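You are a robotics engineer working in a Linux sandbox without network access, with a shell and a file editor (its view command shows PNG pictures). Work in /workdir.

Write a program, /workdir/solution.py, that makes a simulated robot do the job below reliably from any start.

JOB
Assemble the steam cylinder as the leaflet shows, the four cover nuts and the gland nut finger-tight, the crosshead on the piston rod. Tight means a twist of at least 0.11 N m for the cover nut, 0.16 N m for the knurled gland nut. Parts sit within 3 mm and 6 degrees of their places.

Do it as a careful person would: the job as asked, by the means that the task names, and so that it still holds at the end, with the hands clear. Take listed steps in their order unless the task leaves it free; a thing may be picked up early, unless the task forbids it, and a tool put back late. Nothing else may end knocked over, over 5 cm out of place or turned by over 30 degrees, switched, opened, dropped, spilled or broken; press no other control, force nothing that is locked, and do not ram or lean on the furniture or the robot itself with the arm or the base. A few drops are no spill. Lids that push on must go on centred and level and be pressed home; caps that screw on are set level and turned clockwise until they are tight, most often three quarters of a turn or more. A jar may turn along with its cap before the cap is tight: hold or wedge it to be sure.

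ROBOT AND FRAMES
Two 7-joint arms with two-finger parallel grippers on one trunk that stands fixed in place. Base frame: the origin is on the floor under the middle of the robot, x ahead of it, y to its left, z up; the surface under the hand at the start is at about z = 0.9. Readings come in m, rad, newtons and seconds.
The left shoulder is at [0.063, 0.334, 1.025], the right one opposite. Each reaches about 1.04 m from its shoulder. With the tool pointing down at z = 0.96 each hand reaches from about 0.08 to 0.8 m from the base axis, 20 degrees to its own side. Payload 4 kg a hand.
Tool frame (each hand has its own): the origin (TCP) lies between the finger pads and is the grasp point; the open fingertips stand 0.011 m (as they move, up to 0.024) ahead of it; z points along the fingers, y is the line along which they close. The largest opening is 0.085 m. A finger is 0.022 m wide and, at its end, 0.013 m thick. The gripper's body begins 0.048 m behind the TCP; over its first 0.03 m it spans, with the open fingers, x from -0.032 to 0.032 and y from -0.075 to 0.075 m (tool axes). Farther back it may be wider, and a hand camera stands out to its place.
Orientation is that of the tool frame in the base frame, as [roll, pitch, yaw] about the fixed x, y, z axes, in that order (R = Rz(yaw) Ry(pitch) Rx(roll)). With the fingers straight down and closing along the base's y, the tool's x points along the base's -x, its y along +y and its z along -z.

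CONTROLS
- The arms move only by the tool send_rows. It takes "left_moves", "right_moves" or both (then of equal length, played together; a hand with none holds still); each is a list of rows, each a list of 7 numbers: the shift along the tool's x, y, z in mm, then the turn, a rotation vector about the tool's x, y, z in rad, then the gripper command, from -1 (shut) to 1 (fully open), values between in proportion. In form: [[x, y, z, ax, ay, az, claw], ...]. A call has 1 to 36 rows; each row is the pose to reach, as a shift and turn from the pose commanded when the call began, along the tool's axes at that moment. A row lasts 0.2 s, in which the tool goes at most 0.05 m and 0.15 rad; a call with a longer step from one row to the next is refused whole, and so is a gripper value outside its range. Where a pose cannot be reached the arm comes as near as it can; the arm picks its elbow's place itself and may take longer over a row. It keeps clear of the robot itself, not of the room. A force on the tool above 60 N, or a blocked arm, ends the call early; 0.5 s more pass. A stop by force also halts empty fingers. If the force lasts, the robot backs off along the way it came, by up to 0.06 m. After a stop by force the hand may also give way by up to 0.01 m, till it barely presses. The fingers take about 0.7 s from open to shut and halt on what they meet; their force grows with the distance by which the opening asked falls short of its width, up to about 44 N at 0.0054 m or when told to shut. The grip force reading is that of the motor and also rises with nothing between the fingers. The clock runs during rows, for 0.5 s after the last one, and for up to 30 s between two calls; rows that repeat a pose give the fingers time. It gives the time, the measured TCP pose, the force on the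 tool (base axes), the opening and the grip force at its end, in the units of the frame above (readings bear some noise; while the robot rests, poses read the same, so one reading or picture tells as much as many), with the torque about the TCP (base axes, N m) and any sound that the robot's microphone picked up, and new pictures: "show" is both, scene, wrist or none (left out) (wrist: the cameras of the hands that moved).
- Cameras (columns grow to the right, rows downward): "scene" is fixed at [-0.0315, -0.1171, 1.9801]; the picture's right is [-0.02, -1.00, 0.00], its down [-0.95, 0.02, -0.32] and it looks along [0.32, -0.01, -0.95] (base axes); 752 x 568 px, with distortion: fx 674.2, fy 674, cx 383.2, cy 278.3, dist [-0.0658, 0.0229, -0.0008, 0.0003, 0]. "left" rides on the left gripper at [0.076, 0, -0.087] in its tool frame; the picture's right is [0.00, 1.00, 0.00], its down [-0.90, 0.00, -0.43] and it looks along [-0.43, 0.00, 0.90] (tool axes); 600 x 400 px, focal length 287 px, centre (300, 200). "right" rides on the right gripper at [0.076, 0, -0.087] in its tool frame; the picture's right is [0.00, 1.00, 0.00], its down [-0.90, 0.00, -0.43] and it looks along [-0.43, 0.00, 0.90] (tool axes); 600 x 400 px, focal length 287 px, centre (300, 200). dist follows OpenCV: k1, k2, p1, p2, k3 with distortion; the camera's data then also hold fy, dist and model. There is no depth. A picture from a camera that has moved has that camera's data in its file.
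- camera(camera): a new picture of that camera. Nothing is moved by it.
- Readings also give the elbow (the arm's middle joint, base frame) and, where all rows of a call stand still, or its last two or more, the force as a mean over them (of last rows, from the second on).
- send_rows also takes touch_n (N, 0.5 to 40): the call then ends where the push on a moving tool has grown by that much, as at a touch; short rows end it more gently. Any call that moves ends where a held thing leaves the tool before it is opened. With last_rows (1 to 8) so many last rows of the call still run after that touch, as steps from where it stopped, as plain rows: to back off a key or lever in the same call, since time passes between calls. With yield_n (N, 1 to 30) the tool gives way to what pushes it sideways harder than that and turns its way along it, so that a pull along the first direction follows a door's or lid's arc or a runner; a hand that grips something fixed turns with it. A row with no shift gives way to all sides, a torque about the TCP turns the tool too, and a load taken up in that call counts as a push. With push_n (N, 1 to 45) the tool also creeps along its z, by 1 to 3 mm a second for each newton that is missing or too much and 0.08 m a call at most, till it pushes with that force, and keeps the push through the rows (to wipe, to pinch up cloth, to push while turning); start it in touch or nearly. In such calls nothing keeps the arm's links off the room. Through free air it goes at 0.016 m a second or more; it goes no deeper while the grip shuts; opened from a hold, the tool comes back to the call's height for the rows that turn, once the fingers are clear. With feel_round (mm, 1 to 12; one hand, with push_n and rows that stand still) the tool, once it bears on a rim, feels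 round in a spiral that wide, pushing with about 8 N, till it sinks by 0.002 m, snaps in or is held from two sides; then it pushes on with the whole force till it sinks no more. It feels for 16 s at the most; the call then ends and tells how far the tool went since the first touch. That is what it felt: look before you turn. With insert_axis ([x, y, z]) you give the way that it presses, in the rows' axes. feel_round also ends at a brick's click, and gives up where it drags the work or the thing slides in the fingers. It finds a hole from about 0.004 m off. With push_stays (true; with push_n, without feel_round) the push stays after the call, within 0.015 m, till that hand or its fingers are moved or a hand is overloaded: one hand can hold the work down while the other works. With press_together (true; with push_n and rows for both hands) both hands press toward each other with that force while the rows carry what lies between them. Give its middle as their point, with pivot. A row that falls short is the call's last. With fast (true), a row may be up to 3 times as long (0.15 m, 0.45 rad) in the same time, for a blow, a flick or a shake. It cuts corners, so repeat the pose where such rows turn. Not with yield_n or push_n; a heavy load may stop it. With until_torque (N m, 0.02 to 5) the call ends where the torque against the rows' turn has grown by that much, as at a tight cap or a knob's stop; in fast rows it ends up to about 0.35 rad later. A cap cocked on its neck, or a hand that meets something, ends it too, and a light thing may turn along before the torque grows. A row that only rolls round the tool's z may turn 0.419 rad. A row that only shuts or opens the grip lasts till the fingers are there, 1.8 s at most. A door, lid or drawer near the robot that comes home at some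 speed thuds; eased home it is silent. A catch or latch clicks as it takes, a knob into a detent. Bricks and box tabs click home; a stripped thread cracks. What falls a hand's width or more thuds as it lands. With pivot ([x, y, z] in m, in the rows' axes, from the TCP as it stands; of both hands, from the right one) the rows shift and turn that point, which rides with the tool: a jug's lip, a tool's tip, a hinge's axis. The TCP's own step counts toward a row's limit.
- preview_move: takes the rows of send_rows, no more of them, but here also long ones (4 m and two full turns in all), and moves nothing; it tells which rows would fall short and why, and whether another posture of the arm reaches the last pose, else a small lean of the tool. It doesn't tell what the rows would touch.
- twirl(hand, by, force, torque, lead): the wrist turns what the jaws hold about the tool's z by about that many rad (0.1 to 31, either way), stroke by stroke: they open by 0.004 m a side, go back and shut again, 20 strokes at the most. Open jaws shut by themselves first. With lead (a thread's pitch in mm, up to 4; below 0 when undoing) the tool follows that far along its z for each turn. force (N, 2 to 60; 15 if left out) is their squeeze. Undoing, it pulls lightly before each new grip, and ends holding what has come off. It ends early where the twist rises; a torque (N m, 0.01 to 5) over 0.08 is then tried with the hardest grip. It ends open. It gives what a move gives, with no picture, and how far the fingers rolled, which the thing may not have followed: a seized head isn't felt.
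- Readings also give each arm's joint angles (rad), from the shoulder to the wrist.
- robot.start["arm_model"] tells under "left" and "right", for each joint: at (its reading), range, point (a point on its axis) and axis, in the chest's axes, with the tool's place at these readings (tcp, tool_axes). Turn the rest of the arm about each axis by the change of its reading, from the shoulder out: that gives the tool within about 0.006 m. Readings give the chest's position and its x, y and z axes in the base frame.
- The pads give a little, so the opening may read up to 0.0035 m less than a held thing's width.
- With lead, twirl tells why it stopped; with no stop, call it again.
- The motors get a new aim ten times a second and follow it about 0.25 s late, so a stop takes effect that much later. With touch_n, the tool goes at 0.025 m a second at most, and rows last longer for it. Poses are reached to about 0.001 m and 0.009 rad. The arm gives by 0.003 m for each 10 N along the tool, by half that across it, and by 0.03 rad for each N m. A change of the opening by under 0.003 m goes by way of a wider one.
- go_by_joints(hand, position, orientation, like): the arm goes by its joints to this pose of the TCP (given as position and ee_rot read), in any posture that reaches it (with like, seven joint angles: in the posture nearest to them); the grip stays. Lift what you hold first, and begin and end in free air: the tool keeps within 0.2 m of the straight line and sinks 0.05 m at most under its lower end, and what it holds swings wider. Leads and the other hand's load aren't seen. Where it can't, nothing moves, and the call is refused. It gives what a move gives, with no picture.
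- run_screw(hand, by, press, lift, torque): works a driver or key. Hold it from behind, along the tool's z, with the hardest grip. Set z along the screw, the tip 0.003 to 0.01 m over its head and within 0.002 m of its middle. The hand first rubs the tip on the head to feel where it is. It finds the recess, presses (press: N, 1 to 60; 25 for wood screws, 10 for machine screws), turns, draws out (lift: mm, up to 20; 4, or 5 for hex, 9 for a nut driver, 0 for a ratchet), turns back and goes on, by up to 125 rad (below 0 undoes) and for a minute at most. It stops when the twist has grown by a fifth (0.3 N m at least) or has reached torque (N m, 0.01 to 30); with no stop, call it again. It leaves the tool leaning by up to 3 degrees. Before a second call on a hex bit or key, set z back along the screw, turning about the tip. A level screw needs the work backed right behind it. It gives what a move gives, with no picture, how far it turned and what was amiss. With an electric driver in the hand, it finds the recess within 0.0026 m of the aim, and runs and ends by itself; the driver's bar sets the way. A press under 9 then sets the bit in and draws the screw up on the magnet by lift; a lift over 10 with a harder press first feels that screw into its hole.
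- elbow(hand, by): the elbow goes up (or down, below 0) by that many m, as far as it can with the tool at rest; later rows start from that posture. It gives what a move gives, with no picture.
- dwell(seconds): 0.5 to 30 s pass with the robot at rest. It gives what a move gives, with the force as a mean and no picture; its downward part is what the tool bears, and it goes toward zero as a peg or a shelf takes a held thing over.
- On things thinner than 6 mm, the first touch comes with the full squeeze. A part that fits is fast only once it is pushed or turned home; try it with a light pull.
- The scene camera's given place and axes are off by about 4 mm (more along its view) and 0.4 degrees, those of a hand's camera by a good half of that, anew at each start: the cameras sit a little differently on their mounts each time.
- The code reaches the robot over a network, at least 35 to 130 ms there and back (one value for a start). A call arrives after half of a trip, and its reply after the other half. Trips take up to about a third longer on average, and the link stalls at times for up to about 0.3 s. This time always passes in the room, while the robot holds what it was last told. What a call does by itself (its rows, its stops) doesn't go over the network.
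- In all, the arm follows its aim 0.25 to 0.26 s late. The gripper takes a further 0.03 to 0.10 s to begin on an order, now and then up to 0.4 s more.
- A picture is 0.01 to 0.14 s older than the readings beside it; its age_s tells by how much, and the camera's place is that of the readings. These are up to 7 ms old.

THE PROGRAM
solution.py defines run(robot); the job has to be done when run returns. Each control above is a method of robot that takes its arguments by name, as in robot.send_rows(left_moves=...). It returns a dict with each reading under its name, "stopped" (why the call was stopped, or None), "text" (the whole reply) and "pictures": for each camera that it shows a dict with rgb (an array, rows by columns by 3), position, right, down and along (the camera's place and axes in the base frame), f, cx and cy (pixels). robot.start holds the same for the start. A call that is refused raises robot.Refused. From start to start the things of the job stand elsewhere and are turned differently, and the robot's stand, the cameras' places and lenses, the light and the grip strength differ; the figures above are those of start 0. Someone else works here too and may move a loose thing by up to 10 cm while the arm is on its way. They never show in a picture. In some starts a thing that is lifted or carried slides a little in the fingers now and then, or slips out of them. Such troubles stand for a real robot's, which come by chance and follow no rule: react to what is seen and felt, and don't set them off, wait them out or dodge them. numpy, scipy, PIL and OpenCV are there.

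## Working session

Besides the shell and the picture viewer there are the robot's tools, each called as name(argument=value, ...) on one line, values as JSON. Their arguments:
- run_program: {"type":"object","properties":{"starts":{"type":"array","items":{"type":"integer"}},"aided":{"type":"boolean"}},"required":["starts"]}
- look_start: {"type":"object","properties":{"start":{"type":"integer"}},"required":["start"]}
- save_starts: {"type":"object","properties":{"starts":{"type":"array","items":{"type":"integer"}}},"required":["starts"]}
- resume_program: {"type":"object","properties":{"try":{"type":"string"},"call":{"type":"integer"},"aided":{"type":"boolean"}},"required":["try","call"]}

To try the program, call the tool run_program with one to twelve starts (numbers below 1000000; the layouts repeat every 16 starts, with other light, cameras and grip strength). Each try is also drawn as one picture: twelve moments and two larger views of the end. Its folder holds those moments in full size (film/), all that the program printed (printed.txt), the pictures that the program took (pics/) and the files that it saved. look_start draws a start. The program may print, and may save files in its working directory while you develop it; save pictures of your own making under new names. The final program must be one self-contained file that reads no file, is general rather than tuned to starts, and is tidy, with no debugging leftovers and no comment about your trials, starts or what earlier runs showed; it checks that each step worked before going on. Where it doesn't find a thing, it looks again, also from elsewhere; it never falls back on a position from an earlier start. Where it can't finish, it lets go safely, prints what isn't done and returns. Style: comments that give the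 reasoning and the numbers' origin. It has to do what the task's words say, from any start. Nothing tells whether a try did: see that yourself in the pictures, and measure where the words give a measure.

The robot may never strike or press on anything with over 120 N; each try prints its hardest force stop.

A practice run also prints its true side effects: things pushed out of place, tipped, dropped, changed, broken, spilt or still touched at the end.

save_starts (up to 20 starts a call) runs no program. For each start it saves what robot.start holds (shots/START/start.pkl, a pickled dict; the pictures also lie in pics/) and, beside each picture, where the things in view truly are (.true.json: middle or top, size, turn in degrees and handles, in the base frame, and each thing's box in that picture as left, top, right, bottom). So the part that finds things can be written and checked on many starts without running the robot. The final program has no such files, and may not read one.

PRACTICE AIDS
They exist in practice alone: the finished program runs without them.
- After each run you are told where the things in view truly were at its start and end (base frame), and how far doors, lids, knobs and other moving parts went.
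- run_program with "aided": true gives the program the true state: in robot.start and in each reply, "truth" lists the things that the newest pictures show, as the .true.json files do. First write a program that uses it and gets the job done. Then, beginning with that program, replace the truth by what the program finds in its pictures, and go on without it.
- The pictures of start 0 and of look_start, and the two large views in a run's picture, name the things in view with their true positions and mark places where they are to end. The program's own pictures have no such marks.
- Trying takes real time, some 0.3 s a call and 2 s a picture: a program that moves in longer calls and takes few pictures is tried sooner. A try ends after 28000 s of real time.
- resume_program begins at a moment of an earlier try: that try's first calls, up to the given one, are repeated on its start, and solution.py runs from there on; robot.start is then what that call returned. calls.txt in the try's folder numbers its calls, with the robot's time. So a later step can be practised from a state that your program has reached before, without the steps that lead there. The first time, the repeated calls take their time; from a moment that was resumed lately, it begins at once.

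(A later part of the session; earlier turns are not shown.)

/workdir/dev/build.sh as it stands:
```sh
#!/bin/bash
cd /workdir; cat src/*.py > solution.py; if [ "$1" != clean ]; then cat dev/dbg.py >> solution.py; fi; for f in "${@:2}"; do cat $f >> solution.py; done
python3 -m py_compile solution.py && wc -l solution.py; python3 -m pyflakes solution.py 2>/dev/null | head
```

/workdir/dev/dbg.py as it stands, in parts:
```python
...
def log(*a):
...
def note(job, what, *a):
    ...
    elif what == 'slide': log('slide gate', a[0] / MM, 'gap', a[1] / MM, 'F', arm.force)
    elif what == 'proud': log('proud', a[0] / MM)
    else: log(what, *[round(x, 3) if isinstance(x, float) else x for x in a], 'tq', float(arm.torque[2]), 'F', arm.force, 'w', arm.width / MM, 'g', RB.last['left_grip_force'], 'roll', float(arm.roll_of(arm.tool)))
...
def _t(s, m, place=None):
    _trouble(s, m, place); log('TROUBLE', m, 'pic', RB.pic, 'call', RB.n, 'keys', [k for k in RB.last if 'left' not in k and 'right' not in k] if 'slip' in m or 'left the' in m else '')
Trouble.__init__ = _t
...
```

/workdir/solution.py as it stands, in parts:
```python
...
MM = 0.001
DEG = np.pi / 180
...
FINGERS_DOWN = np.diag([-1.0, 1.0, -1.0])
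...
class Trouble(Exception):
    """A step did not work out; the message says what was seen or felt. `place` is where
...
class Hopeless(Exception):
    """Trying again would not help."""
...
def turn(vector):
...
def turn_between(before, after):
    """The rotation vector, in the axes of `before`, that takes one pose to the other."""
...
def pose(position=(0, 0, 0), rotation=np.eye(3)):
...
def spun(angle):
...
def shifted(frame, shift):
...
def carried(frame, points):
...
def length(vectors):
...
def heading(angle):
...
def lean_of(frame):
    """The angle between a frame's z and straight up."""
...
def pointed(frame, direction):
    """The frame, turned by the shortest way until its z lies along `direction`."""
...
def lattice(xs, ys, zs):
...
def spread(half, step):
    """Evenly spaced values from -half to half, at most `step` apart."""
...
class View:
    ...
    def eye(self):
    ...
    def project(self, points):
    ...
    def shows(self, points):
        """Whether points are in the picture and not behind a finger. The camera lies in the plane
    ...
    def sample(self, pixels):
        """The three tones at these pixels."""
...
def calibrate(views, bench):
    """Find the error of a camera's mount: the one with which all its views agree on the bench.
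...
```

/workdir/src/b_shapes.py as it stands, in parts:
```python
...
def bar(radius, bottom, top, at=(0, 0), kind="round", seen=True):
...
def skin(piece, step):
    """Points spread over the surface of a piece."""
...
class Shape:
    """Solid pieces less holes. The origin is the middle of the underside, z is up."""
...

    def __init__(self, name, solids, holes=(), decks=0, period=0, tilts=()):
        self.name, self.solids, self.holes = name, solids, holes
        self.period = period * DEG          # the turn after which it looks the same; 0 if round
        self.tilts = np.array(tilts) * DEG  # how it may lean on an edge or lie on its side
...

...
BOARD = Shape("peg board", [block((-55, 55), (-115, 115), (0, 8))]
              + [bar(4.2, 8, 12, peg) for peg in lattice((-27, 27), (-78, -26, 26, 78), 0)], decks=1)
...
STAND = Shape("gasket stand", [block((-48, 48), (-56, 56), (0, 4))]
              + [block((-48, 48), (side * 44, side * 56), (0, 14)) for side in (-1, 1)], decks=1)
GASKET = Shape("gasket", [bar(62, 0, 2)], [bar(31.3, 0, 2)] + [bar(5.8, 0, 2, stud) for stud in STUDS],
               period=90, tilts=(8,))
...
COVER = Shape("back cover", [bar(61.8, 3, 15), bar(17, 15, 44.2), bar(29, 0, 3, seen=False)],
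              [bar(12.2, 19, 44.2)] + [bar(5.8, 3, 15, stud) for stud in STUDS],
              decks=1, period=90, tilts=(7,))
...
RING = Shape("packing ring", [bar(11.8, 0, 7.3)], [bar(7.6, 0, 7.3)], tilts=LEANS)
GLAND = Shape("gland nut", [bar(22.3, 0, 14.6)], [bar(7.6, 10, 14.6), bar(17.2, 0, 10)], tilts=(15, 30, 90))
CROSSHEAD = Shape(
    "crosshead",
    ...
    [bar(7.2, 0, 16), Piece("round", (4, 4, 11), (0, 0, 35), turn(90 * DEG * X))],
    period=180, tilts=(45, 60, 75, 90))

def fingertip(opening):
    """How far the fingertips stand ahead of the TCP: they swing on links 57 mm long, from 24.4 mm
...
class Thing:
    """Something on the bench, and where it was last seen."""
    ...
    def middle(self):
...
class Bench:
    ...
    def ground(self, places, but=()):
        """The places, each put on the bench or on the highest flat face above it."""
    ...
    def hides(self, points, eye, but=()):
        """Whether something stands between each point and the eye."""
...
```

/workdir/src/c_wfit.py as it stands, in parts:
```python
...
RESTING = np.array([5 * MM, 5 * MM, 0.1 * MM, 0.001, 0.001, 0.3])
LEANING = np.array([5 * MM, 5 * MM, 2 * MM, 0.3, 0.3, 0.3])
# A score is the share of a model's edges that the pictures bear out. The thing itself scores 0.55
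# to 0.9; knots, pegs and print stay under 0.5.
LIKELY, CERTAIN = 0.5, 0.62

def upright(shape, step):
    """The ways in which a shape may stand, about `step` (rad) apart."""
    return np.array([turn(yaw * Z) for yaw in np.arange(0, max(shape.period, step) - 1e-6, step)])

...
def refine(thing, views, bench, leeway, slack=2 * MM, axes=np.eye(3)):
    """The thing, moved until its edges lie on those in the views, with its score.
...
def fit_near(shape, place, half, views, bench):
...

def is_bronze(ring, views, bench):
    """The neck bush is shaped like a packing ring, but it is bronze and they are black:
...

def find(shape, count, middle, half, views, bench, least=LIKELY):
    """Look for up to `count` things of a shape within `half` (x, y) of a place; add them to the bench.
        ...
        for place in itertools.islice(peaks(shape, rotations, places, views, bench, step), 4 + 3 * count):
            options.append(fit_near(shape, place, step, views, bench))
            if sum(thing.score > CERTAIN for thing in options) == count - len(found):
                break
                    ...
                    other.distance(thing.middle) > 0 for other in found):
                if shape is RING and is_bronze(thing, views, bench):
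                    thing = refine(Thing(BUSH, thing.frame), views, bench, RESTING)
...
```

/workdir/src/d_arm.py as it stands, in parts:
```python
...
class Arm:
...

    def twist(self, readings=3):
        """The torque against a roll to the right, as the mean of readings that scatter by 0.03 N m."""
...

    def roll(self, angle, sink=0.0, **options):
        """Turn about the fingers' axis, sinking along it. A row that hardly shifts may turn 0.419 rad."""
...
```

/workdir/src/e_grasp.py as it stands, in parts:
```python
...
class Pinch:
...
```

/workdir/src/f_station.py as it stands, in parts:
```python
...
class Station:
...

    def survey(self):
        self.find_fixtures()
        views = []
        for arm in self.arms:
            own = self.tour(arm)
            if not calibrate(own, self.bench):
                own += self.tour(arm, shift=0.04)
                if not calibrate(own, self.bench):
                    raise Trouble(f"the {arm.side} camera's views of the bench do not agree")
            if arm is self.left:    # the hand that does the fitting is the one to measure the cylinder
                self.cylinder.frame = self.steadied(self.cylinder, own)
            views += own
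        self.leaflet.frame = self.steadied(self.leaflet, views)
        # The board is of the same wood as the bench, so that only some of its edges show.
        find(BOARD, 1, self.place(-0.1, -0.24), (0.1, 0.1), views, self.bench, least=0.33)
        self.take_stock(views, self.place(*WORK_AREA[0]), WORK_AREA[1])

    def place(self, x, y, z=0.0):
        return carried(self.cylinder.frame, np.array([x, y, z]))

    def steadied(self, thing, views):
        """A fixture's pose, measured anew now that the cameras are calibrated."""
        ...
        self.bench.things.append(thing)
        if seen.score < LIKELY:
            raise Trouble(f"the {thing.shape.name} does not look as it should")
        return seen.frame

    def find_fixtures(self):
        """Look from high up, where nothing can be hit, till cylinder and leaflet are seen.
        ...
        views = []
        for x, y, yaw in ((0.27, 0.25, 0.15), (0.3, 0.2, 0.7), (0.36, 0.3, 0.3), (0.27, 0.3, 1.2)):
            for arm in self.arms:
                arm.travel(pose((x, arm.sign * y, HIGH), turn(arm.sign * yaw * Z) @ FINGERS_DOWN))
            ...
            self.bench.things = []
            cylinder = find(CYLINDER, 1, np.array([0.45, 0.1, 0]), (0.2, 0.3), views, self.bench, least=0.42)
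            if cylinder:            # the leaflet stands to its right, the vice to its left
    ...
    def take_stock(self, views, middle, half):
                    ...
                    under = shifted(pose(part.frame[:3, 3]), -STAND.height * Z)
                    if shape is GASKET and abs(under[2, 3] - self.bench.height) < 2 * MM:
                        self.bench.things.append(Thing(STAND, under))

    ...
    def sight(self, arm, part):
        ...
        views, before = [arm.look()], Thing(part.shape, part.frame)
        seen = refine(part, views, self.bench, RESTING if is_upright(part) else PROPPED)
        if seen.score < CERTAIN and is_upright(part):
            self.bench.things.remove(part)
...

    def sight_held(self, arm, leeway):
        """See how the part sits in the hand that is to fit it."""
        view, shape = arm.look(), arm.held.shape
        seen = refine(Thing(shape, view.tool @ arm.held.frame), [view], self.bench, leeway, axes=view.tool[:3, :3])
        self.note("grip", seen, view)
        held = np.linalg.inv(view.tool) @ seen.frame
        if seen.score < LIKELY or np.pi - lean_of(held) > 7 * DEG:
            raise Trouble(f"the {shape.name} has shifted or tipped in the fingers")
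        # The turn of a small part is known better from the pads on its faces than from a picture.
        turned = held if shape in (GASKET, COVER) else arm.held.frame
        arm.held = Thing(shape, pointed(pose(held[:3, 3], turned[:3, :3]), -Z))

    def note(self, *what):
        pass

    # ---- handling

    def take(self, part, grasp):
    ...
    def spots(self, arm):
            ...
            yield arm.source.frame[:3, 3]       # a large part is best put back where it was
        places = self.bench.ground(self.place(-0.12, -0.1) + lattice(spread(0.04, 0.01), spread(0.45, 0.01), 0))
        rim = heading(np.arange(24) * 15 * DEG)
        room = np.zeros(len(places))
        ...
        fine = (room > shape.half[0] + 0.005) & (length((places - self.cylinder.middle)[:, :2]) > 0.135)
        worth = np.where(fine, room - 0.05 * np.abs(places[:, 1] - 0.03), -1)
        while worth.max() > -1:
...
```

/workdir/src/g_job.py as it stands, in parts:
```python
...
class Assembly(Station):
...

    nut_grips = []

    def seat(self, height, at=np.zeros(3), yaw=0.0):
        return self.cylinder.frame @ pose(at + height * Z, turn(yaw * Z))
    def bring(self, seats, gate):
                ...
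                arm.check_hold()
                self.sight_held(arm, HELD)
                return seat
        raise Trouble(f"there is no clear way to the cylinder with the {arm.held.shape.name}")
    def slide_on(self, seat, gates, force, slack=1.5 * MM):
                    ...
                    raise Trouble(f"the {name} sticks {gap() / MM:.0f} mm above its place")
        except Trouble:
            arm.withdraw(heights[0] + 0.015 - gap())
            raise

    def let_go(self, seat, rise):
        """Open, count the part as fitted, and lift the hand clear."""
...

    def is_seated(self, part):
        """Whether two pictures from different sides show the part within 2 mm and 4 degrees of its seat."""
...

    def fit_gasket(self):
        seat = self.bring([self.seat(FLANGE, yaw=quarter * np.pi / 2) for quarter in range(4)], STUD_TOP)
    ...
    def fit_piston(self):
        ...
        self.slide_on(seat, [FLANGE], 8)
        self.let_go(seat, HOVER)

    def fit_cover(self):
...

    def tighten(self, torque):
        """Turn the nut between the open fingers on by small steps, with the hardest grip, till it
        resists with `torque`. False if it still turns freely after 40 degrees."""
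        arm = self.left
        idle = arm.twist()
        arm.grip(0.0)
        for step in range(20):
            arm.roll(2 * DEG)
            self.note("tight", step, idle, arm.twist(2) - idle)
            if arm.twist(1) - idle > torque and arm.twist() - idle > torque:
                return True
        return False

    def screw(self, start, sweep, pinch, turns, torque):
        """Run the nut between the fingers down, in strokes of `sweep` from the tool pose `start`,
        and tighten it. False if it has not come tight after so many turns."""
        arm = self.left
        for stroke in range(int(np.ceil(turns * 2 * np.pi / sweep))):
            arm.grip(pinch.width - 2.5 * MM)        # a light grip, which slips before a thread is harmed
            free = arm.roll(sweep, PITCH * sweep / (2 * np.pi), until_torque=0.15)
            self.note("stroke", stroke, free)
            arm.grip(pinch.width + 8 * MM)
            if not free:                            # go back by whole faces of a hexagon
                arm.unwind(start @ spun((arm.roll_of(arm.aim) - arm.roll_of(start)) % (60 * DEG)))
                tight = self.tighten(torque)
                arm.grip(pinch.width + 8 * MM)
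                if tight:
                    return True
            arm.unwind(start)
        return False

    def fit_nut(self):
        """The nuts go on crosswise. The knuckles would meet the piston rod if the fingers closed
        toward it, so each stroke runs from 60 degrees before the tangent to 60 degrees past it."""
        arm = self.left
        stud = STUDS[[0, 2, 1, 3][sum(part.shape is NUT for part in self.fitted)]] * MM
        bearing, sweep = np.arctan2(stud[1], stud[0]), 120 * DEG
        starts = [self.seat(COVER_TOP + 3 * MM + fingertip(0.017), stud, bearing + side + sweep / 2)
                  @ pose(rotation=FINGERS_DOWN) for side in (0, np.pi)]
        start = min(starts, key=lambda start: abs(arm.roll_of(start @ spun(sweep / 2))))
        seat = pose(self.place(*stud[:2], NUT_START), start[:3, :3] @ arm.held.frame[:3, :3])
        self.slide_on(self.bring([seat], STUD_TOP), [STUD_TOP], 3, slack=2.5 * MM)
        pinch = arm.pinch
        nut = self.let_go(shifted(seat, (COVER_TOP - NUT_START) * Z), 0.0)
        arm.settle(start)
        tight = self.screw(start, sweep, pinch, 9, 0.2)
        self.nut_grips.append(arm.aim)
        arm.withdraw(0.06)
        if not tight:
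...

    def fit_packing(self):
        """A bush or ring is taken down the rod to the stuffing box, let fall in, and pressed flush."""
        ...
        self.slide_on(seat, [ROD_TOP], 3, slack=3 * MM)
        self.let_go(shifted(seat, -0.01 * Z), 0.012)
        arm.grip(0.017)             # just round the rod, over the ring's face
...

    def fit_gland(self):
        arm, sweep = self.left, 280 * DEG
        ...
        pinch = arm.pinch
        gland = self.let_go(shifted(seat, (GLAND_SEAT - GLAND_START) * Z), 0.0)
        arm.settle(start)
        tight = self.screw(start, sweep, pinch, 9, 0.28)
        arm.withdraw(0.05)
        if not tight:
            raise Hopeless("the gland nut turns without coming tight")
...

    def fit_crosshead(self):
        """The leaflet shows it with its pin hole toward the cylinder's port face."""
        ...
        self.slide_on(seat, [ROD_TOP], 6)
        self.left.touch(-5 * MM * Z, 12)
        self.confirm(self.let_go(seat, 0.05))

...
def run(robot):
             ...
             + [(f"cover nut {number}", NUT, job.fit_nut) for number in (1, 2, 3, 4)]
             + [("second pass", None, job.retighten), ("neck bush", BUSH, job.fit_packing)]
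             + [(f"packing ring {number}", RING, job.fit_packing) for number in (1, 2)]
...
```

```bash
cd /workdir; python3 - <<'E'
def sub(f,a,b):
    s=open(f).read(); assert s.count(a)==1,(f,a,s.count(a)); open(f,'w').write(s.replace(a,b))
def between(f,a,b,new):
    s=open(f).read(); i=s.index(a); j=s.index(b,i) if b else len(s); open(f,'w').write(s[:i]+new+s[j:])
A='src/d_arm.py'; B='src/b_shapes.py'; W='src/c_wfit.py'; F='src/f_station.py'; G='src/g_job.py'
# ---- shapes: parts that may stand on their heads
sub(B,'''    def __init__(self, name, solids, holes=(), decks=0, period=0, tilts=()):
        self.name, self.solids, self.holes = name, solids, holes
''','''    def __init__(self, name, solids, holes=(), decks=0, period=0, tilts=(), flips=False):
        self.name, self.solids, self.holes = name, solids, holes
        self.flips = flips                  # it can stand on its head, and then looks different
''')
sub(B,'''GLAND = Shape("gland nut", [bar(22.3, 0, 14.6)], [bar(7.6, 10, 14.6), bar(17.2, 0, 10)], tilts=(15, 30, 90))''',
'''GLAND = Shape("gland nut", [bar(22.3, 0, 14.6)], [bar(7.6, 10, 14.6), bar(17.2, 0, 10)],
              tilts=(15, 30, 90, 150, 165), flips=True)''')
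sub(B,"period=180, tilts=(45, 60, 75, 90))","period=180, tilts=(45, 60, 75, 90), flips=True)")
sub(W,'''    return np.array([turn(yaw * Z) for yaw in np.arange(0, max(shape.period, step) - 1e-6, step)])''',
'''    return np.array([turn(yaw * Z) @ turn(flip * np.pi * X) for flip in range(1 + shape.flips)
                     for yaw in np.arange(0, max(shape.period, step) - 1e-6, step)])''')
sub(W,'''# to 0.9; knots, pegs and print stay under 0.5.
LIKELY, CERTAIN = 0.5, 0.62''','''# to 0.9; knots, pegs and print stay under 0.5. A faint fit will do just where the thing is expected.
FAINT, LIKELY, CERTAIN = 0.38, 0.5, 0.62''')
between(W,'def is_bronze(','def find(','''def is_reddish(part, views, bench):
    """Whether a flat ring's face is of bronze or copper, on which red is over twice blue. On black
    packing, shaped like the bush, and on the steel flange, shaped like the gasket, they are equal."""
    radius = (part.shape.solids[0].half[0] + part.shape.holes[0].half[0]) / 2
    face = carried(part.frame, radius * heading(np.arange(12) * 30 * DEG) + part.shape.height * Z)
    tones = np.concatenate([view.sample(view.project(face)[None])[
        0, view.shows(face) & ~bench.hides(face, view.eye, [part]), 1] for view in views])
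    return len(tones) > 0 and np.median(tones) > 2 * np.log(1.5)


''')
sub(W,'''            options.append(fit_near(shape, place, step, views, bench))
''','''            thing = fit_near(shape, place, step, views, bench)
            if shape is not GASKET or is_reddish(thing, views, bench):
                options.append(thing)
''')
sub(W,"is_bronze(thing, views, bench)","is_reddish(thing, views, bench)")
# ---- arm
between(A,'    def twist(','    def roll(','''    def twist(self, readings):
        """The torque against a clockwise roll, as the mean of readings that scatter by 0.03 N m."""
        torques = [self.torque]
        while len(torques) < readings:
            self._read(self.robot.dwell(seconds=0.5))
            torques.append(self.torque)
        return -np.mean(torques, 0) @ self.tool[:3, 2]

''')
# ---- station
between(F,'    def survey(self):','    def place(','''    def survey(self):
        """Find the fixtures, calibrate both cameras and find the parts."""
        self.find_fixtures()
        views = []
        for arm in self.arms:
            own = self.tour(arm)
            if not calibrate(own, self.bench):
                own += self.tour(arm, shift=0.04)
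                if not calibrate(own, self.bench):
                    raise Trouble(f"the {arm.side} camera's views of the bench do not agree")
            # The hand that does the fitting is the one to measure the cylinder.
            if arm is self.left and not self.measure(self.cylinder, own):
                raise Trouble("the cylinder does not look as it should")
            views += own
        self.measure(self.leaflet, views)       # if that fails, the first look is good to 3 mm
        # The board is of the same wood as the bench, so that only some of its edges show.
        find(BOARD, 1, self.place(-0.1, -0.24), (0.1, 0.1), views, self.bench, least=0.3)
        self.take_stock(views, self.place(*WORK_AREA[0]), WORK_AREA[1])

''')
between(F,'    def steadied(','    def find_fixtures','''    def measure(self, fixture, views):
        """Take a fixture's pose anew, now that the cameras are calibrated; False if it hardly shows."""
        self.bench.things.remove(fixture)
        seen = fit_near(fixture.shape, self.bench.ground(fixture.middle[None])[0], 0.012, views, self.bench)
        self.bench.things.append(fixture)
        self.note("measure", seen, fixture)
        if seen.score > FAINT:
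            fixture.frame = seen.frame
        return seen.score > FAINT

''')
sub(F,'''        for x, y, yaw in ((0.27, 0.25, 0.15), (0.3, 0.2, 0.7), (0.36, 0.3, 0.3), (0.27, 0.3, 1.2)):
''','''        for x, y, yaw, least in ((0.27, 0.25, 0.15, 0.44), (0.3, 0.2, 0.7, 0.41),
                                 (0.36, 0.3, 0.3, 0.38), (0.27, 0.3, 1.2, 0.34)):
''')
s=open(F).read().replace('views, self.bench, least=0.42)','views, self.bench, least)'); open(F,'w').write(s)
sub(F,'''                    if shape is GASKET and abs(under[2, 3] - self.bench.height) < 2 * MM:
''','''                    if (shape is GASKET and abs(under[2, 3] - self.bench.height) < 2 * MM
                            and all(thing.shape is not STAND for thing in self.bench.things)):
''')
sub(F,'''        seen = refine(part, views, self.bench, RESTING if is_upright(part) else PROPPED)
''','''        if self.bench.hides(carried(part.frame, part.shape.skin[::5]), views[0].eye, [part]).mean() > 0.4:
            return 0.0              # the flange may come between camera and fingertips
        seen = refine(part, views, self.bench, RESTING if is_upright(part) else PROPPED)
''')
sub(F,'''        if seen.score < LIKELY:
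            raise Trouble(f"the {part.shape.name} is not where it was", part.middle)''','''        if seen.score < (FAINT if length(seen.middle - part.middle) < 2 * MM else LIKELY):
            raise Trouble(f"the {part.shape.name} is not where it was", part.middle)''')
between(F,'    def sight_held(','    def note(','''    def sight_held(self, arm, leeway):
        """See how the part sits in the hand that is to fit it. False if it does not show, or is tipped."""
        view, shape, options = arm.look(), arm.held.shape, []
        for shift in np.array([0, 3, -3, 6, -6])[:, None] * MM * np.eye(3)[leeway[:3].argmax()]:
            options.append(refine(Thing(shape, view.tool @ shifted(arm.held.frame, shift)), [view],
                                  self.bench, leeway, axes=view.tool[:3, :3]))
        seen = max(options, key=lambda seen: seen.score)
        self.note("grip", seen, view)
        held = np.linalg.inv(view.tool) @ seen.frame
        if seen.score < FAINT or np.pi - lean_of(held) > 7 * DEG:
            return False
        # The turn of a small part is known better from the pads on its faces than from a picture.
        turned = held if shape in (GASKET, COVER) else arm.held.frame
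        arm.held = Thing(shape, pointed(pose(held[:3, 3], turned[:3, :3]), -Z))
        return True

''')
sub(F,'''        places = self.bench.ground(self.place(-0.12, -0.1) + lattice(spread(0.04, 0.01), spread(0.45, 0.01), 0))
''','''        # The bench ends 188 mm before the cylinder: keep far enough in for a dropped part to stay on it.
        places = self.bench.ground(self.place(-0.115, -0.1) + lattice(spread(0.025, 0.01), spread(0.45, 0.01), 0))
''')
sub(F,"worth = np.where(fine, room - 0.05 * np.abs(places[:, 1] - 0.03), -1)",
"worth = np.where(fine, room - 0.05 * np.abs(places[:, 1] - 0.03) + 0.1 * places[:, 0], -1)")
# ---- job
between(G,'    nut_grips','    def seat(','')
sub(G,'''                self.sight_held(arm, HELD)
''','''                if not self.sight_held(arm, HELD):
                    raise Trouble(f"the {arm.held.shape.name} has shifted or tipped in the fingers")
''')
sub(G,'''        except Trouble:
            arm.withdraw(heights[0] + 0.015 - gap())
            raise
''','''        except Trouble:
            if arm.holds():         # else it may well have fallen into place, as the next check will show
                arm.withdraw(heights[0] + 0.015 - gap())
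                raise
''')
between(G,'    def is_seated(','    def fit_gasket','''    def not_fitted(self, part, why):
        """Count a part as lost again; gives the trouble to be raised."""
        self.fitted.remove(part)
        self.bench.things.remove(part)
        return Trouble(f"the {part.shape.name} {why}", part.middle)

    def confirm(self, part):
        """Pictures from two or more sides must show the part within 2 mm and 4 degrees of its seat."""
        views, bearing = [], np.arctan2(*(self.cylinder.middle - part.middle)[1::-1])
        for swing in (-0.8, 0.8, 2.4, -2.4):
            view = self.left.look_at(part.middle, bearing + swing, 0.22, 35 * DEG)
            views += [view] if view else []
            if len(views) >= 2:
                seen = refine(part, views, self.bench, LEANING)
                self.note("seated", seen, part)
                if (seen.score > FAINT and length(seen.middle - part.middle) < 2 * MM
                        and length(turn_between(part.frame, seen.frame)) < 4 * DEG
                        and (part.shape is not GASKET or is_reddish(part, views, self.bench))):
                    return
        raise self.not_fitted(part, "does not sit in its place")

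''')
sub(G,'''        self.let_go(seat, HOVER)
''','''        self.confirm(self.let_go(seat, HOVER))
''')
between(G,'    def tighten(','    def fit_nut(','''    def tighten(self, torque):
        """Turn the nut between the open fingers on by small steps, till it resists with `torque`.
        False if it still runs freely, or if the pads ride over its corners first."""
        arm = self.left
        idle = arm.twist(4)
        arm.grip(0.0)
        for step in range(14):
            arm.roll(3 * DEG)
            twist = arm.twist(1) - idle
            self.note("tight", step, idle, twist)
            if twist > torque and arm.twist(5) - idle > torque:
                return True
            if step > 5 and twist < torque / 4:
                break
        return False

    def screw(self, nut, start, sweep, torque):
        """Run the nut down in strokes of `sweep` from the tool pose `start`, tighten it, and lift
        the hand clear. Gives how far it has gone down its thread."""
        arm, width, turned = self.left, self.left.pinch.width, 0.0
        if length((start - arm.aim)[:3, 3]) > 8 * MM:       # it fell from the fingers on the way down
            arm.line(start, step=2 * MM, touch_n=5)
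        arm.settle(start)
        for stroke in range(int(10 * 2 * np.pi / sweep)):   # the longest thread has six turns
            # A light grip for the first turn, which lets the nut find its thread.
            arm.grip(width - 2.5 * MM if turned < 2 * np.pi else 0.0)
            if not width - 1.5 * MM < arm.width < width + 3.5 * MM:
                break
            # A stop takes effect late, and the hand then swings back: this only finds the seat.
            free = arm.roll(sweep, PITCH * sweep / (2 * np.pi), until_torque=0.15)
            self.note("stroke", stroke, free)
            angle = arm.roll_of(arm.aim) - arm.roll_of(start)
            turned += angle
            arm.grip(width + 8 * MM)
            if not free:
                arm.unwind(start @ spun(angle % (60 * DEG)))        # back by whole faces of a hexagon
                tight = self.tighten(torque)
                arm.grip(width + 8 * MM)
                if tight:
                    nut.frame = pose(nut.frame[:3, 3], arm.aim[:3, :3] @ FINGERS_DOWN @ turn(np.pi / 2 * Z))
                    arm.withdraw(0.06)
                    return PITCH * turned / (2 * np.pi)
            arm.unwind(start)
        arm.grip(width + 8 * MM)
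        arm.withdraw(0.06)
        raise self.not_fitted(nut, "has not taken to its thread")

''')
between(G,'''        pinch = arm.pinch
        nut = self.let_go''','    def fit_packing','''        nut = self.let_go(shifted(seat, (COVER_TOP - NUT_START) * Z), 0.0)
        if self.screw(nut, start, sweep, 0.19) < NUT_START - COVER_TOP - PITCH:
            self.confirm(nut)

''')
between(G,'''        pinch = arm.pinch
        gland = self.let_go''','    def fit_crosshead','''        gland = self.let_go(shifted(seat, (GLAND_SEAT - GLAND_START) * Z), 0.0)
        self.screw(gland, start, sweep, 0.26)
        self.confirm(gland)

''')
between(G,'''        self.let_go(shifted(seat, -0.01 * Z), 0.012)''','    def fit_gland','''        dropped = not arm.holds()
        part = self.let_go(shifted(seat, -0.01 * Z), 0.012)
        if dropped:                 # it has gone down the rod, unless it is to be found elsewhere
            self.bench.things.remove(part)
            self.look_round(part.middle)
            if not self.missing(part.shape):
                self.fitted.remove(part)
                raise Trouble(f"the {part.shape.name} has fallen beside the rod")
            self.bench.things.append(part)
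            return
        arm.grip(0.017)             # just round the rod, over the ring's face
        arm.touch(-0.018 * Z, 8)
        proud = arm.tool[2, 3] - fingertip(arm.width) - seat[2, 3]
        self.note("proud", proud)
        arm.withdraw(0.045)
        if proud > 3 * MM:
            raise Hopeless(f"the packing stands {proud / MM:.0f} mm out of the stuffing box")

''')
sub(G,'''        self.left.touch(-5 * MM * Z, 12)
''','''        if self.left.holds():
            self.left.touch(-5 * MM * Z, 12)
''')
sub(G,'''[("second pass", None, job.retighten), ("neck bush"''','''[("neck bush"''')
D='dev/dbg.py'
sub(D,"    elif what == 'proud'","    elif what == 'measure': log('measure', a[0].shape.name, float(a[0].score), (a[0].middle - a[1].middle) / MM)\n    elif what == 'proud'")
sub(D,", 'keys', [k for k in RB.last if 'left' not in k and 'right' not in k] if 'slip' in m or 'left the' in m else '')",")")
E
grep -n "class Pinch" -A3 src/e_grasp.py | head -3; sed -n '/def fit_nut/,/def fit_packing/p' src/g_job.py; dev/build.sh; python3 -m pyflakes solution.py 2>/dev/null | head; python3 -m py_compile solution.py; cat dev/t_all.py | head -30
```

```text
8:class Pinch:
9-    """Two faces `width` apart by which a part can be held. Their middle is `height` above its
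10-    underside and `radius` off its axis, toward one of the `bearings` along which the fingers close.
    def fit_nut(self):
        """The nuts go on crosswise. The knuckles would meet the piston rod if the fingers closed
        toward it, so each stroke runs from 60 degrees before the tangent to 60 degrees past it."""
        arm = self.left
        stud = STUDS[[0, 2, 1, 3][sum(part.shape is NUT for part in self.fitted)]] * MM
        bearing, sweep = np.arctan2(stud[1], stud[0]), 120 * DEG
        starts = [self.seat(COVER_TOP + 3 * MM + fingertip(0.017), stud, bearing + side + sweep / 2)
                  @ pose(rotation=FINGERS_DOWN) for side in (0, np.pi)]
        start = min(starts, key=lambda start: abs(arm.roll_of(start @ spun(sweep / 2))))
        seat = pose(self.place(*stud[:2], NUT_START), start[:3, :3] @ arm.held.frame[:3, :3])
        self.slide_on(self.bring([seat], STUD_TOP), [STUD_TOP], 3, slack=2.5 * MM)
        nut = self.let_go(shifted(seat, (COVER_TOP - NUT_START) * Z), 0.0)
        if self.screw(nut, start, sweep, 0.19) < NUT_START - COVER_TOP - PITCH:
            self.confirm(nut)

    def fit_packing(self):
1852 solution.py
exec(open('/workdir/dev/ld.py').read())
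import resource
for n in map(int,sys.argv[1:]):
    V,C,T,lens=load(n); b=station(n,C,False); W=tour(V); t=time.time(); out=f'{n:2}'
    for sh,cnt in((GASKET,1),(COVER,1),(PISTON,1),(GLAND,1),(CROSSHEAD,1),(RING,3),(NUT,4)):
        big=sh.reach>.05
        F=find(sh,cnt,C+([.03,.17,0] if big else [.02,-.16,0]),(.23,.33) if big else (.22,.42),W,b)
        out+=' |'+('MISS' if len(F)<cnt else '')
        for f in F:
            d=min((length(f.middle-t['centre']),t['tilt'],t['yaw']) for t in T if SH.get(t['name']) is f.shape)
            out+=f' {f.score:.2f}'+('BAD' if d[0]>.003 or abs(lean_of(f.frame)/DEG-d[1])>6 or (f.shape.period and not d[1] and abs(wrapped(yaw_of(f.frame)-d[2]*DEG,f.shape.period))>(1.2 if big else 5)*DEG) else '')
    print(out,round(time.time()-t),resource.getrusage(0).ru_maxrss//1024)
    # single close views
    R={}
    for th in list(b.things[4:]):
        for v in V:
            if v.tag.startswith('close') and length(np.array(eval(v.tag[v.tag.index('['):]))-th.middle)<.005:
                r=refine(th,[v],b,RESTING if lean_of(th.frame)<.02 else LEANING)
                b.things.remove(th)
                p=b.ground((th.middle+[0,2.2*th.shape.reach,0])[None])[0]; e=fit_near(th.shape,p,.012,[v],b)
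                b.things.append(th)
                R.setdefault(th.shape.name,[]).append((r.score,e.score,length((r.middle-th.middle)[:2])*1000))
    pickle.dump(R,open(f'/tmp/R{n}.pkl','wb')); pickle.dump([(t.shape.name,t.frame) for t in b.things],open(f'data/{n}/things.pkl','wb'))
```

```bash
cd /workdir; ls; wc -l src/*.py dev/dbg.py solution.py; ls runs | tail -15; cat dev/build.sh
```

```text
__pycache__
data
dev
pics
runs
shots
solution.py
src
start0
v
   115 src/a_head.py
   274 src/b_shapes.py
   190 src/c_view.py
   165 src/c_wfit.py
   288 src/d_arm.py
   157 src/e_grasp.py
   317 src/f_station.py
   272 src/g_job.py
    74 dev/dbg.py
  1852 solution.py
  3704 total
015_start9
017_start15
018_start3
019_start1
019_start8
020_start0
020_start11
020_start12
020_start13
020_start15
020_start2
020_start4
020_start6
020_start7
020_start9
#!/bin/bash
cd /workdir; cat src/*.py > solution.py; if [ "$1" != clean ]; then cat dev/dbg.py >> solution.py; fi; for f in "${@:2}"; do cat $f >> solution.py; done
python3 -m py_compile solution.py && wc -l solution.py; python3 -m pyflakes solution.py 2>/dev/null | head
```

```bash
cd /workdir; cat src/g_job.py
```

```text
# ------------------------------------------------------------------------------------ the job

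# Heights above the bench, measured on the cylinder and by assembling it (m).
FLANGE, STUD_TOP, BORE_BOTTOM, ROD_TOP = 0.100, 0.127, 0.022, 0.167
COVER_SEAT, COVER_TOP, BOX_TOP = 0.098, 0.113, 0.143
NUT_START, GLAND_START, GLAND_SEAT, CROSSHEAD_SEAT = 0.122, 0.139, 0.133, 0.151
PITCH = 1.5 * MM


class Assembly(Station):
    """The steps of the leaflet. Each finds its part in the left hand and leaves the hand clear."""

    def seat(self, height, at=np.zeros(3), yaw=0.0):
        return self.cylinder.frame @ pose(at + height * Z, turn(yaw * Z))

    def bring(self, seats, gate):
        """Carry the held part to 15 mm above the height at which it first meets something, over the
        handiest of some equally good seats. Gives that seat."""
        arm = self.left

        def tools(seat):
            tool = seat @ np.linalg.inv(arm.held.frame)
            return [shifted(tool, (self.place(0, 0, gate + 0.015) - seat[:3, 3]) * Z), tool]

        for seat in sorted(seats, key=lambda seat: abs(arm.roll_of(tools(seat)[0]) - arm.roll_of(arm.aim))):
            if arm.reaches(tools(seat)).all() and arm.travel(tools(seat)[0]):
                arm.check_hold()
                if not self.sight_held(arm, HELD):
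                    raise Trouble(f"the {arm.held.shape.name} has shifted or tipped in the fingers")
                return seat
        raise Trouble(f"there is no clear way to the cylinder with the {arm.held.shape.name}")

    def slide_on(self, seat, gates, force, slack=1.5 * MM):
        """Lower the held part till its underside is at the seat. `gates` are the heights at which it
        may catch on an edge: just above each the hand is set right, and on one it feels round."""
        arm, name = self.left, self.left.held.shape.name

        def gap():
            return carried(arm.tool, arm.held.frame[:3, 3])[2] - seat[2, 3]

        def tool(above, yaw=0.0):
            return shifted(seat, above * Z) @ spun(yaw) @ np.linalg.inv(arm.held.frame)

        try:
            heights = [self.place(0, 0, gate)[2] - seat[2, 3] for gate in gates]
            arm.line(tool(heights[0] + 4 * MM), step=5 * MM, touch_n=force)
            for gate, after in zip(heights, heights[1:] + [-6 * MM]):
                for yaw in np.array([0, 0, 1.2, -1.2]) * DEG:
                    arm.settle(tool(gate + 4 * MM, yaw), arm.held.frame[:3, 3])
                    depth = gap() - after - 4 * MM
                    if arm.touch(-depth * Z, force) and gap() > max(after + 5 * MM, slack):
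                        arm.check_hold()
                        arm.feel_round(force + 2)
                        arm.touch(-max(gap() - after - 4 * MM, MM) * Z, force)
                    arm.check_hold()
                    self.note("slide", gate, gap())
                    if gap() < max(after + 6 * MM, slack):
                        break
                else:
                    raise Trouble(f"the {name} sticks {gap() / MM:.0f} mm above its place")
        except Trouble:
            if arm.holds():         # else it may well have fallen into place, as the next check will show
                arm.withdraw(heights[0] + 0.015 - gap())
                raise

    def let_go(self, seat, rise):
        """Open, count the part as fitted, and lift the hand clear."""
        part = Thing(self.left.held.shape, seat)
        self.left.release()
        self.bench.things.append(part)
        self.fitted.append(part)
        self.left.withdraw(rise)
        return part

    def not_fitted(self, part, why):
        """Count a part as lost again; gives the trouble to be raised."""
        self.fitted.remove(part)
        self.bench.things.remove(part)
        return Trouble(f"the {part.shape.name} {why}", part.middle)

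    def confirm(self, part):
        """Pictures from two or more sides must show the part within 2 mm and 4 degrees of its seat."""
        views, bearing = [], np.arctan2(*(self.cylinder.middle - part.middle)[1::-1])
        for swing in (-0.8, 0.8, 2.4, -2.4):
            view = self.left.look_at(part.middle, bearing + swing, 0.22, 35 * DEG)
            views += [view] if view else []
            if len(views) >= 2:
                seen = refine(part, views, self.bench, LEANING)
                self.note("seated", seen, part)
                if (seen.score > FAINT and length(seen.middle - part.middle) < 2 * MM
                        and length(turn_between(part.frame, seen.frame)) < 4 * DEG
                        and (part.shape is not GASKET or is_reddish(part, views, self.bench))):
                    return
        raise self.not_fitted(part, "does not sit in its place")

    def fit_gasket(self):
        seat = self.bring([self.seat(FLANGE, yaw=quarter * np.pi / 2) for quarter in range(4)], STUD_TOP)
        # The fingertips reach below the gasket and must stop short of the flange, so it drops the rest.
        below = fingertip(self.left.width) - self.left.held.frame[2, 3]
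        self.slide_on(shifted(seat, (max(below, 0) + 4 * MM) * Z), [STUD_TOP], 3, slack=3 * MM)
        self.confirm(self.let_go(seat, 0.04))

    def fit_piston(self):
        seat = self.bring([self.seat(BORE_BOTTOM, yaw=yaw) for yaw in np.arange(8) * np.pi / 4], STUD_TOP)
        self.slide_on(seat, [FLANGE], 8)
        self.confirm(self.let_go(seat, HOVER))

    def fit_cover(self):
        seat = self.bring([self.seat(COVER_SEAT, yaw=quarter * np.pi / 2) for quarter in range(4)], ROD_TOP)
        self.slide_on(seat, [ROD_TOP, STUD_TOP - 3 * MM], 8)
        self.confirm(self.let_go(seat, 0.06))

    def tighten(self, torque):
        """Turn the nut between the open fingers on by small steps, till it resists with `torque`.
        False if it still runs freely, or if the pads ride over its corners first."""
        arm = self.left
        idle = arm.twist(4)
        arm.grip(0.0)
        for step in range(14):
            arm.roll(3 * DEG)
            twist = arm.twist(1) - idle
            self.note("tight", step, idle, twist)
            if twist > torque and arm.twist(5) - idle > torque:
                return True
            if step > 5 and twist < torque / 4:
                break
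        return False

    def screw(self, nut, start, sweep, torque):
        """Run the nut down in strokes of `sweep` from the tool pose `start`, tighten it, and lift
        the hand clear. Gives how far it has gone down its thread."""
        arm, width, turned = self.left, self.left.pinch.width, 0.0
        if length((start - arm.aim)[:3, 3]) > 8 * MM:       # it fell from the fingers on the way down
            arm.line(start, step=2 * MM, touch_n=5)
        arm.settle(start)
        for stroke in range(int(10 * 2 * np.pi / sweep)):   # the longest thread has six turns
            # A light grip for the first turn, which lets the nut find its thread.
            arm.grip(width - 2.5 * MM if turned < 2 * np.pi else 0.0)
            if not width - 1.5 * MM < arm.width < width + 3.5 * MM:
                break
            # A stop takes effect late, and the hand then swings back: this only finds the seat.
            free = arm.roll(sweep, PITCH * sweep / (2 * np.pi), until_torque=0.15)
            self.note("stroke", stroke, free)
            angle = arm.roll_of(arm.aim) - arm.roll_of(start)
            turned += angle
            arm.grip(width + 8 * MM)
            if not free:
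                arm.unwind(start @ spun(angle % (60 * DEG)))        # back by whole faces of a hexagon
                tight = self.tighten(torque)
                arm.grip(width + 8 * MM)
                if tight:
                    nut.frame = pose(nut.frame[:3, 3], arm.aim[:3, :3] @ FINGERS_DOWN @ turn(np.pi / 2 * Z))
                    arm.withdraw(0.06)
                    return PITCH * turned / (2 * np.pi)
            arm.unwind(start)
        arm.grip(width + 8 * MM)
        arm.withdraw(0.06)
        raise self.not_fitted(nut, "has not taken to its thread")

    def fit_nut(self):
        """The nuts go on crosswise. The knuckles would meet the piston rod if the fingers closed
        toward it, so each stroke runs from 60 degrees before the tangent to 60 degrees past it."""
        arm = self.left
        stud = STUDS[[0, 2, 1, 3][sum(part.shape is NUT for part in self.fitted)]] * MM
        bearing, sweep = np.arctan2(stud[1], stud[0]), 120 * DEG
        starts = [self.seat(COVER_TOP + 3 * MM + fingertip(0.017), stud, bearing + side + sweep / 2)
                  @ pose(rotation=FINGERS_DOWN) for side in (0, np.pi)]
        start = min(starts, key=lambda start: abs(arm.roll_of(start @ spun(sweep / 2))))
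        seat = pose(self.place(*stud[:2], NUT_START), start[:3, :3] @ arm.held.frame[:3, :3])
        self.slide_on(self.bring([seat], STUD_TOP), [STUD_TOP], 3, slack=2.5 * MM)
        nut = self.let_go(shifted(seat, (COVER_TOP - NUT_START) * Z), 0.0)
        if self.screw(nut, start, sweep, 0.19) < NUT_START - COVER_TOP - PITCH:
            self.confirm(nut)

    def fit_packing(self):
        """A bush or ring is taken down the rod to the stuffing box, let fall in, and pressed flush."""
        arm = self.left
        seat = self.bring([self.seat(BOX_TOP, yaw=yaw) for yaw in np.arange(8) * np.pi / 4], ROD_TOP)
        self.slide_on(seat, [ROD_TOP], 3, slack=3 * MM)
        dropped = not arm.holds()
        part = self.let_go(shifted(seat, -0.01 * Z), 0.012)
        if dropped:                 # it has gone down the rod, unless it is to be found elsewhere
            self.bench.things.remove(part)
            self.look_round(part.middle)
            if not self.missing(part.shape):
                self.fitted.remove(part)
                raise Trouble(f"the {part.shape.name} has fallen beside the rod")
            self.bench.things.append(part)
            return
        arm.grip(0.017)             # just round the rod, over the ring's face
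        arm.touch(-0.018 * Z, 8)
        proud = arm.tool[2, 3] - fingertip(arm.width) - seat[2, 3]
        self.note("proud", proud)
        arm.withdraw(0.045)
        if proud > 3 * MM:
            raise Hopeless(f"the packing stands {proud / MM:.0f} mm out of the stuffing box")

    def fit_gland(self):
        arm, sweep = self.left, 280 * DEG
        start = arm.with_roll(self.seat(GLAND_START - 2 * MM + fingertip(0.045)) @ pose(rotation=FINGERS_DOWN),
                              -sweep / 2)
        seat = pose(self.place(0, 0, GLAND_START), start[:3, :3] @ arm.held.frame[:3, :3])
        self.slide_on(self.bring([seat], ROD_TOP), [ROD_TOP - 0.01], 4, slack=2.5 * MM)
        gland = self.let_go(shifted(seat, (GLAND_SEAT - GLAND_START) * Z), 0.0)
        self.screw(gland, start, sweep, 0.26)
        self.confirm(gland)

    def fit_crosshead(self):
        """The leaflet shows it with its pin hole toward the cylinder's port face."""
        seat = self.bring([self.seat(CROSSHEAD_SEAT, yaw=yaw) for yaw in (np.pi / 2, -np.pi / 2)], ROD_TOP)
        self.slide_on(seat, [ROD_TOP], 6)
        if self.left.holds():
            self.left.touch(-5 * MM * Z, 12)
        self.confirm(self.let_go(seat, 0.05))

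    def clear_surroundings(self):
        """Once the cover is on, the hand no longer fits beside the cylinder: move such parts first."""
        covered = Bench()
        for _ in range(12):
            covered.things = self.bench.things + [Thing(COVER, self.seat(COVER_SEAT))]
            for part in sorted(self.loose(), key=lambda part: -length(part.middle - self.cylinder.middle)):
                if part.shape is not COVER and length((part.middle - self.cylinder.middle)[:2]) < 0.16:
                    grasp = best_grasp([self.left], part, covered, only_square=True)
                    if grasp is None or grasp.cost > 5:
                        self.shift_out(part, self.clumsy)
                        break
            else:
                return

    def attempt(self, shape, step):
        """Fetch the part, if any, and do the step; what goes wrong is cleared up and tried again."""
        trouble = None
        for tries in range(8):
            self.clumsy = tries >= 2
            try:
                if trouble:
                    self.recover(trouble)
                if shape:
                    self.fetch(shape, self.clumsy)
                return step()
            except Trouble as new:
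                trouble = new
                print(f"trying again: {trouble}")
        raise Hopeless(str(trouble))

    def finish(self):
        """Set down what is held and take both hands away."""
        for arm in self.arms:
            try:
                if arm.held and arm.holds():
                    self.set_down(arm)
                arm.park()
            except (Trouble, Hopeless) as trouble:
                print(f"while clearing away: {trouble}")


def run(robot):
    job = Assembly(robot)
    steps = ([("gasket", GASKET, job.fit_gasket), ("piston", PISTON, job.fit_piston),
              ("room round the cylinder", None, job.clear_surroundings), ("back cover", COVER, job.fit_cover)]
             + [(f"cover nut {number}", NUT, job.fit_nut) for number in (1, 2, 3, 4)]
             + [("neck bush", BUSH, job.fit_packing)]
             + [(f"packing ring {number}", RING, job.fit_packing) for number in (1, 2)]
             + [("gland nut", GLAND, job.fit_gland), ("crosshead", CROSSHEAD, job.fit_crosshead)])
    try:
        job.survey()
        while steps:
            job.attempt(*steps[0][1:])
            print(f"done: {steps.pop(0)[0]}")
    except (Trouble, Hopeless, robot.Refused) as trouble:
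        print(f"giving up: {trouble}. Not done: {', '.join(step[0] for step in steps)}")
    job.finish()
```

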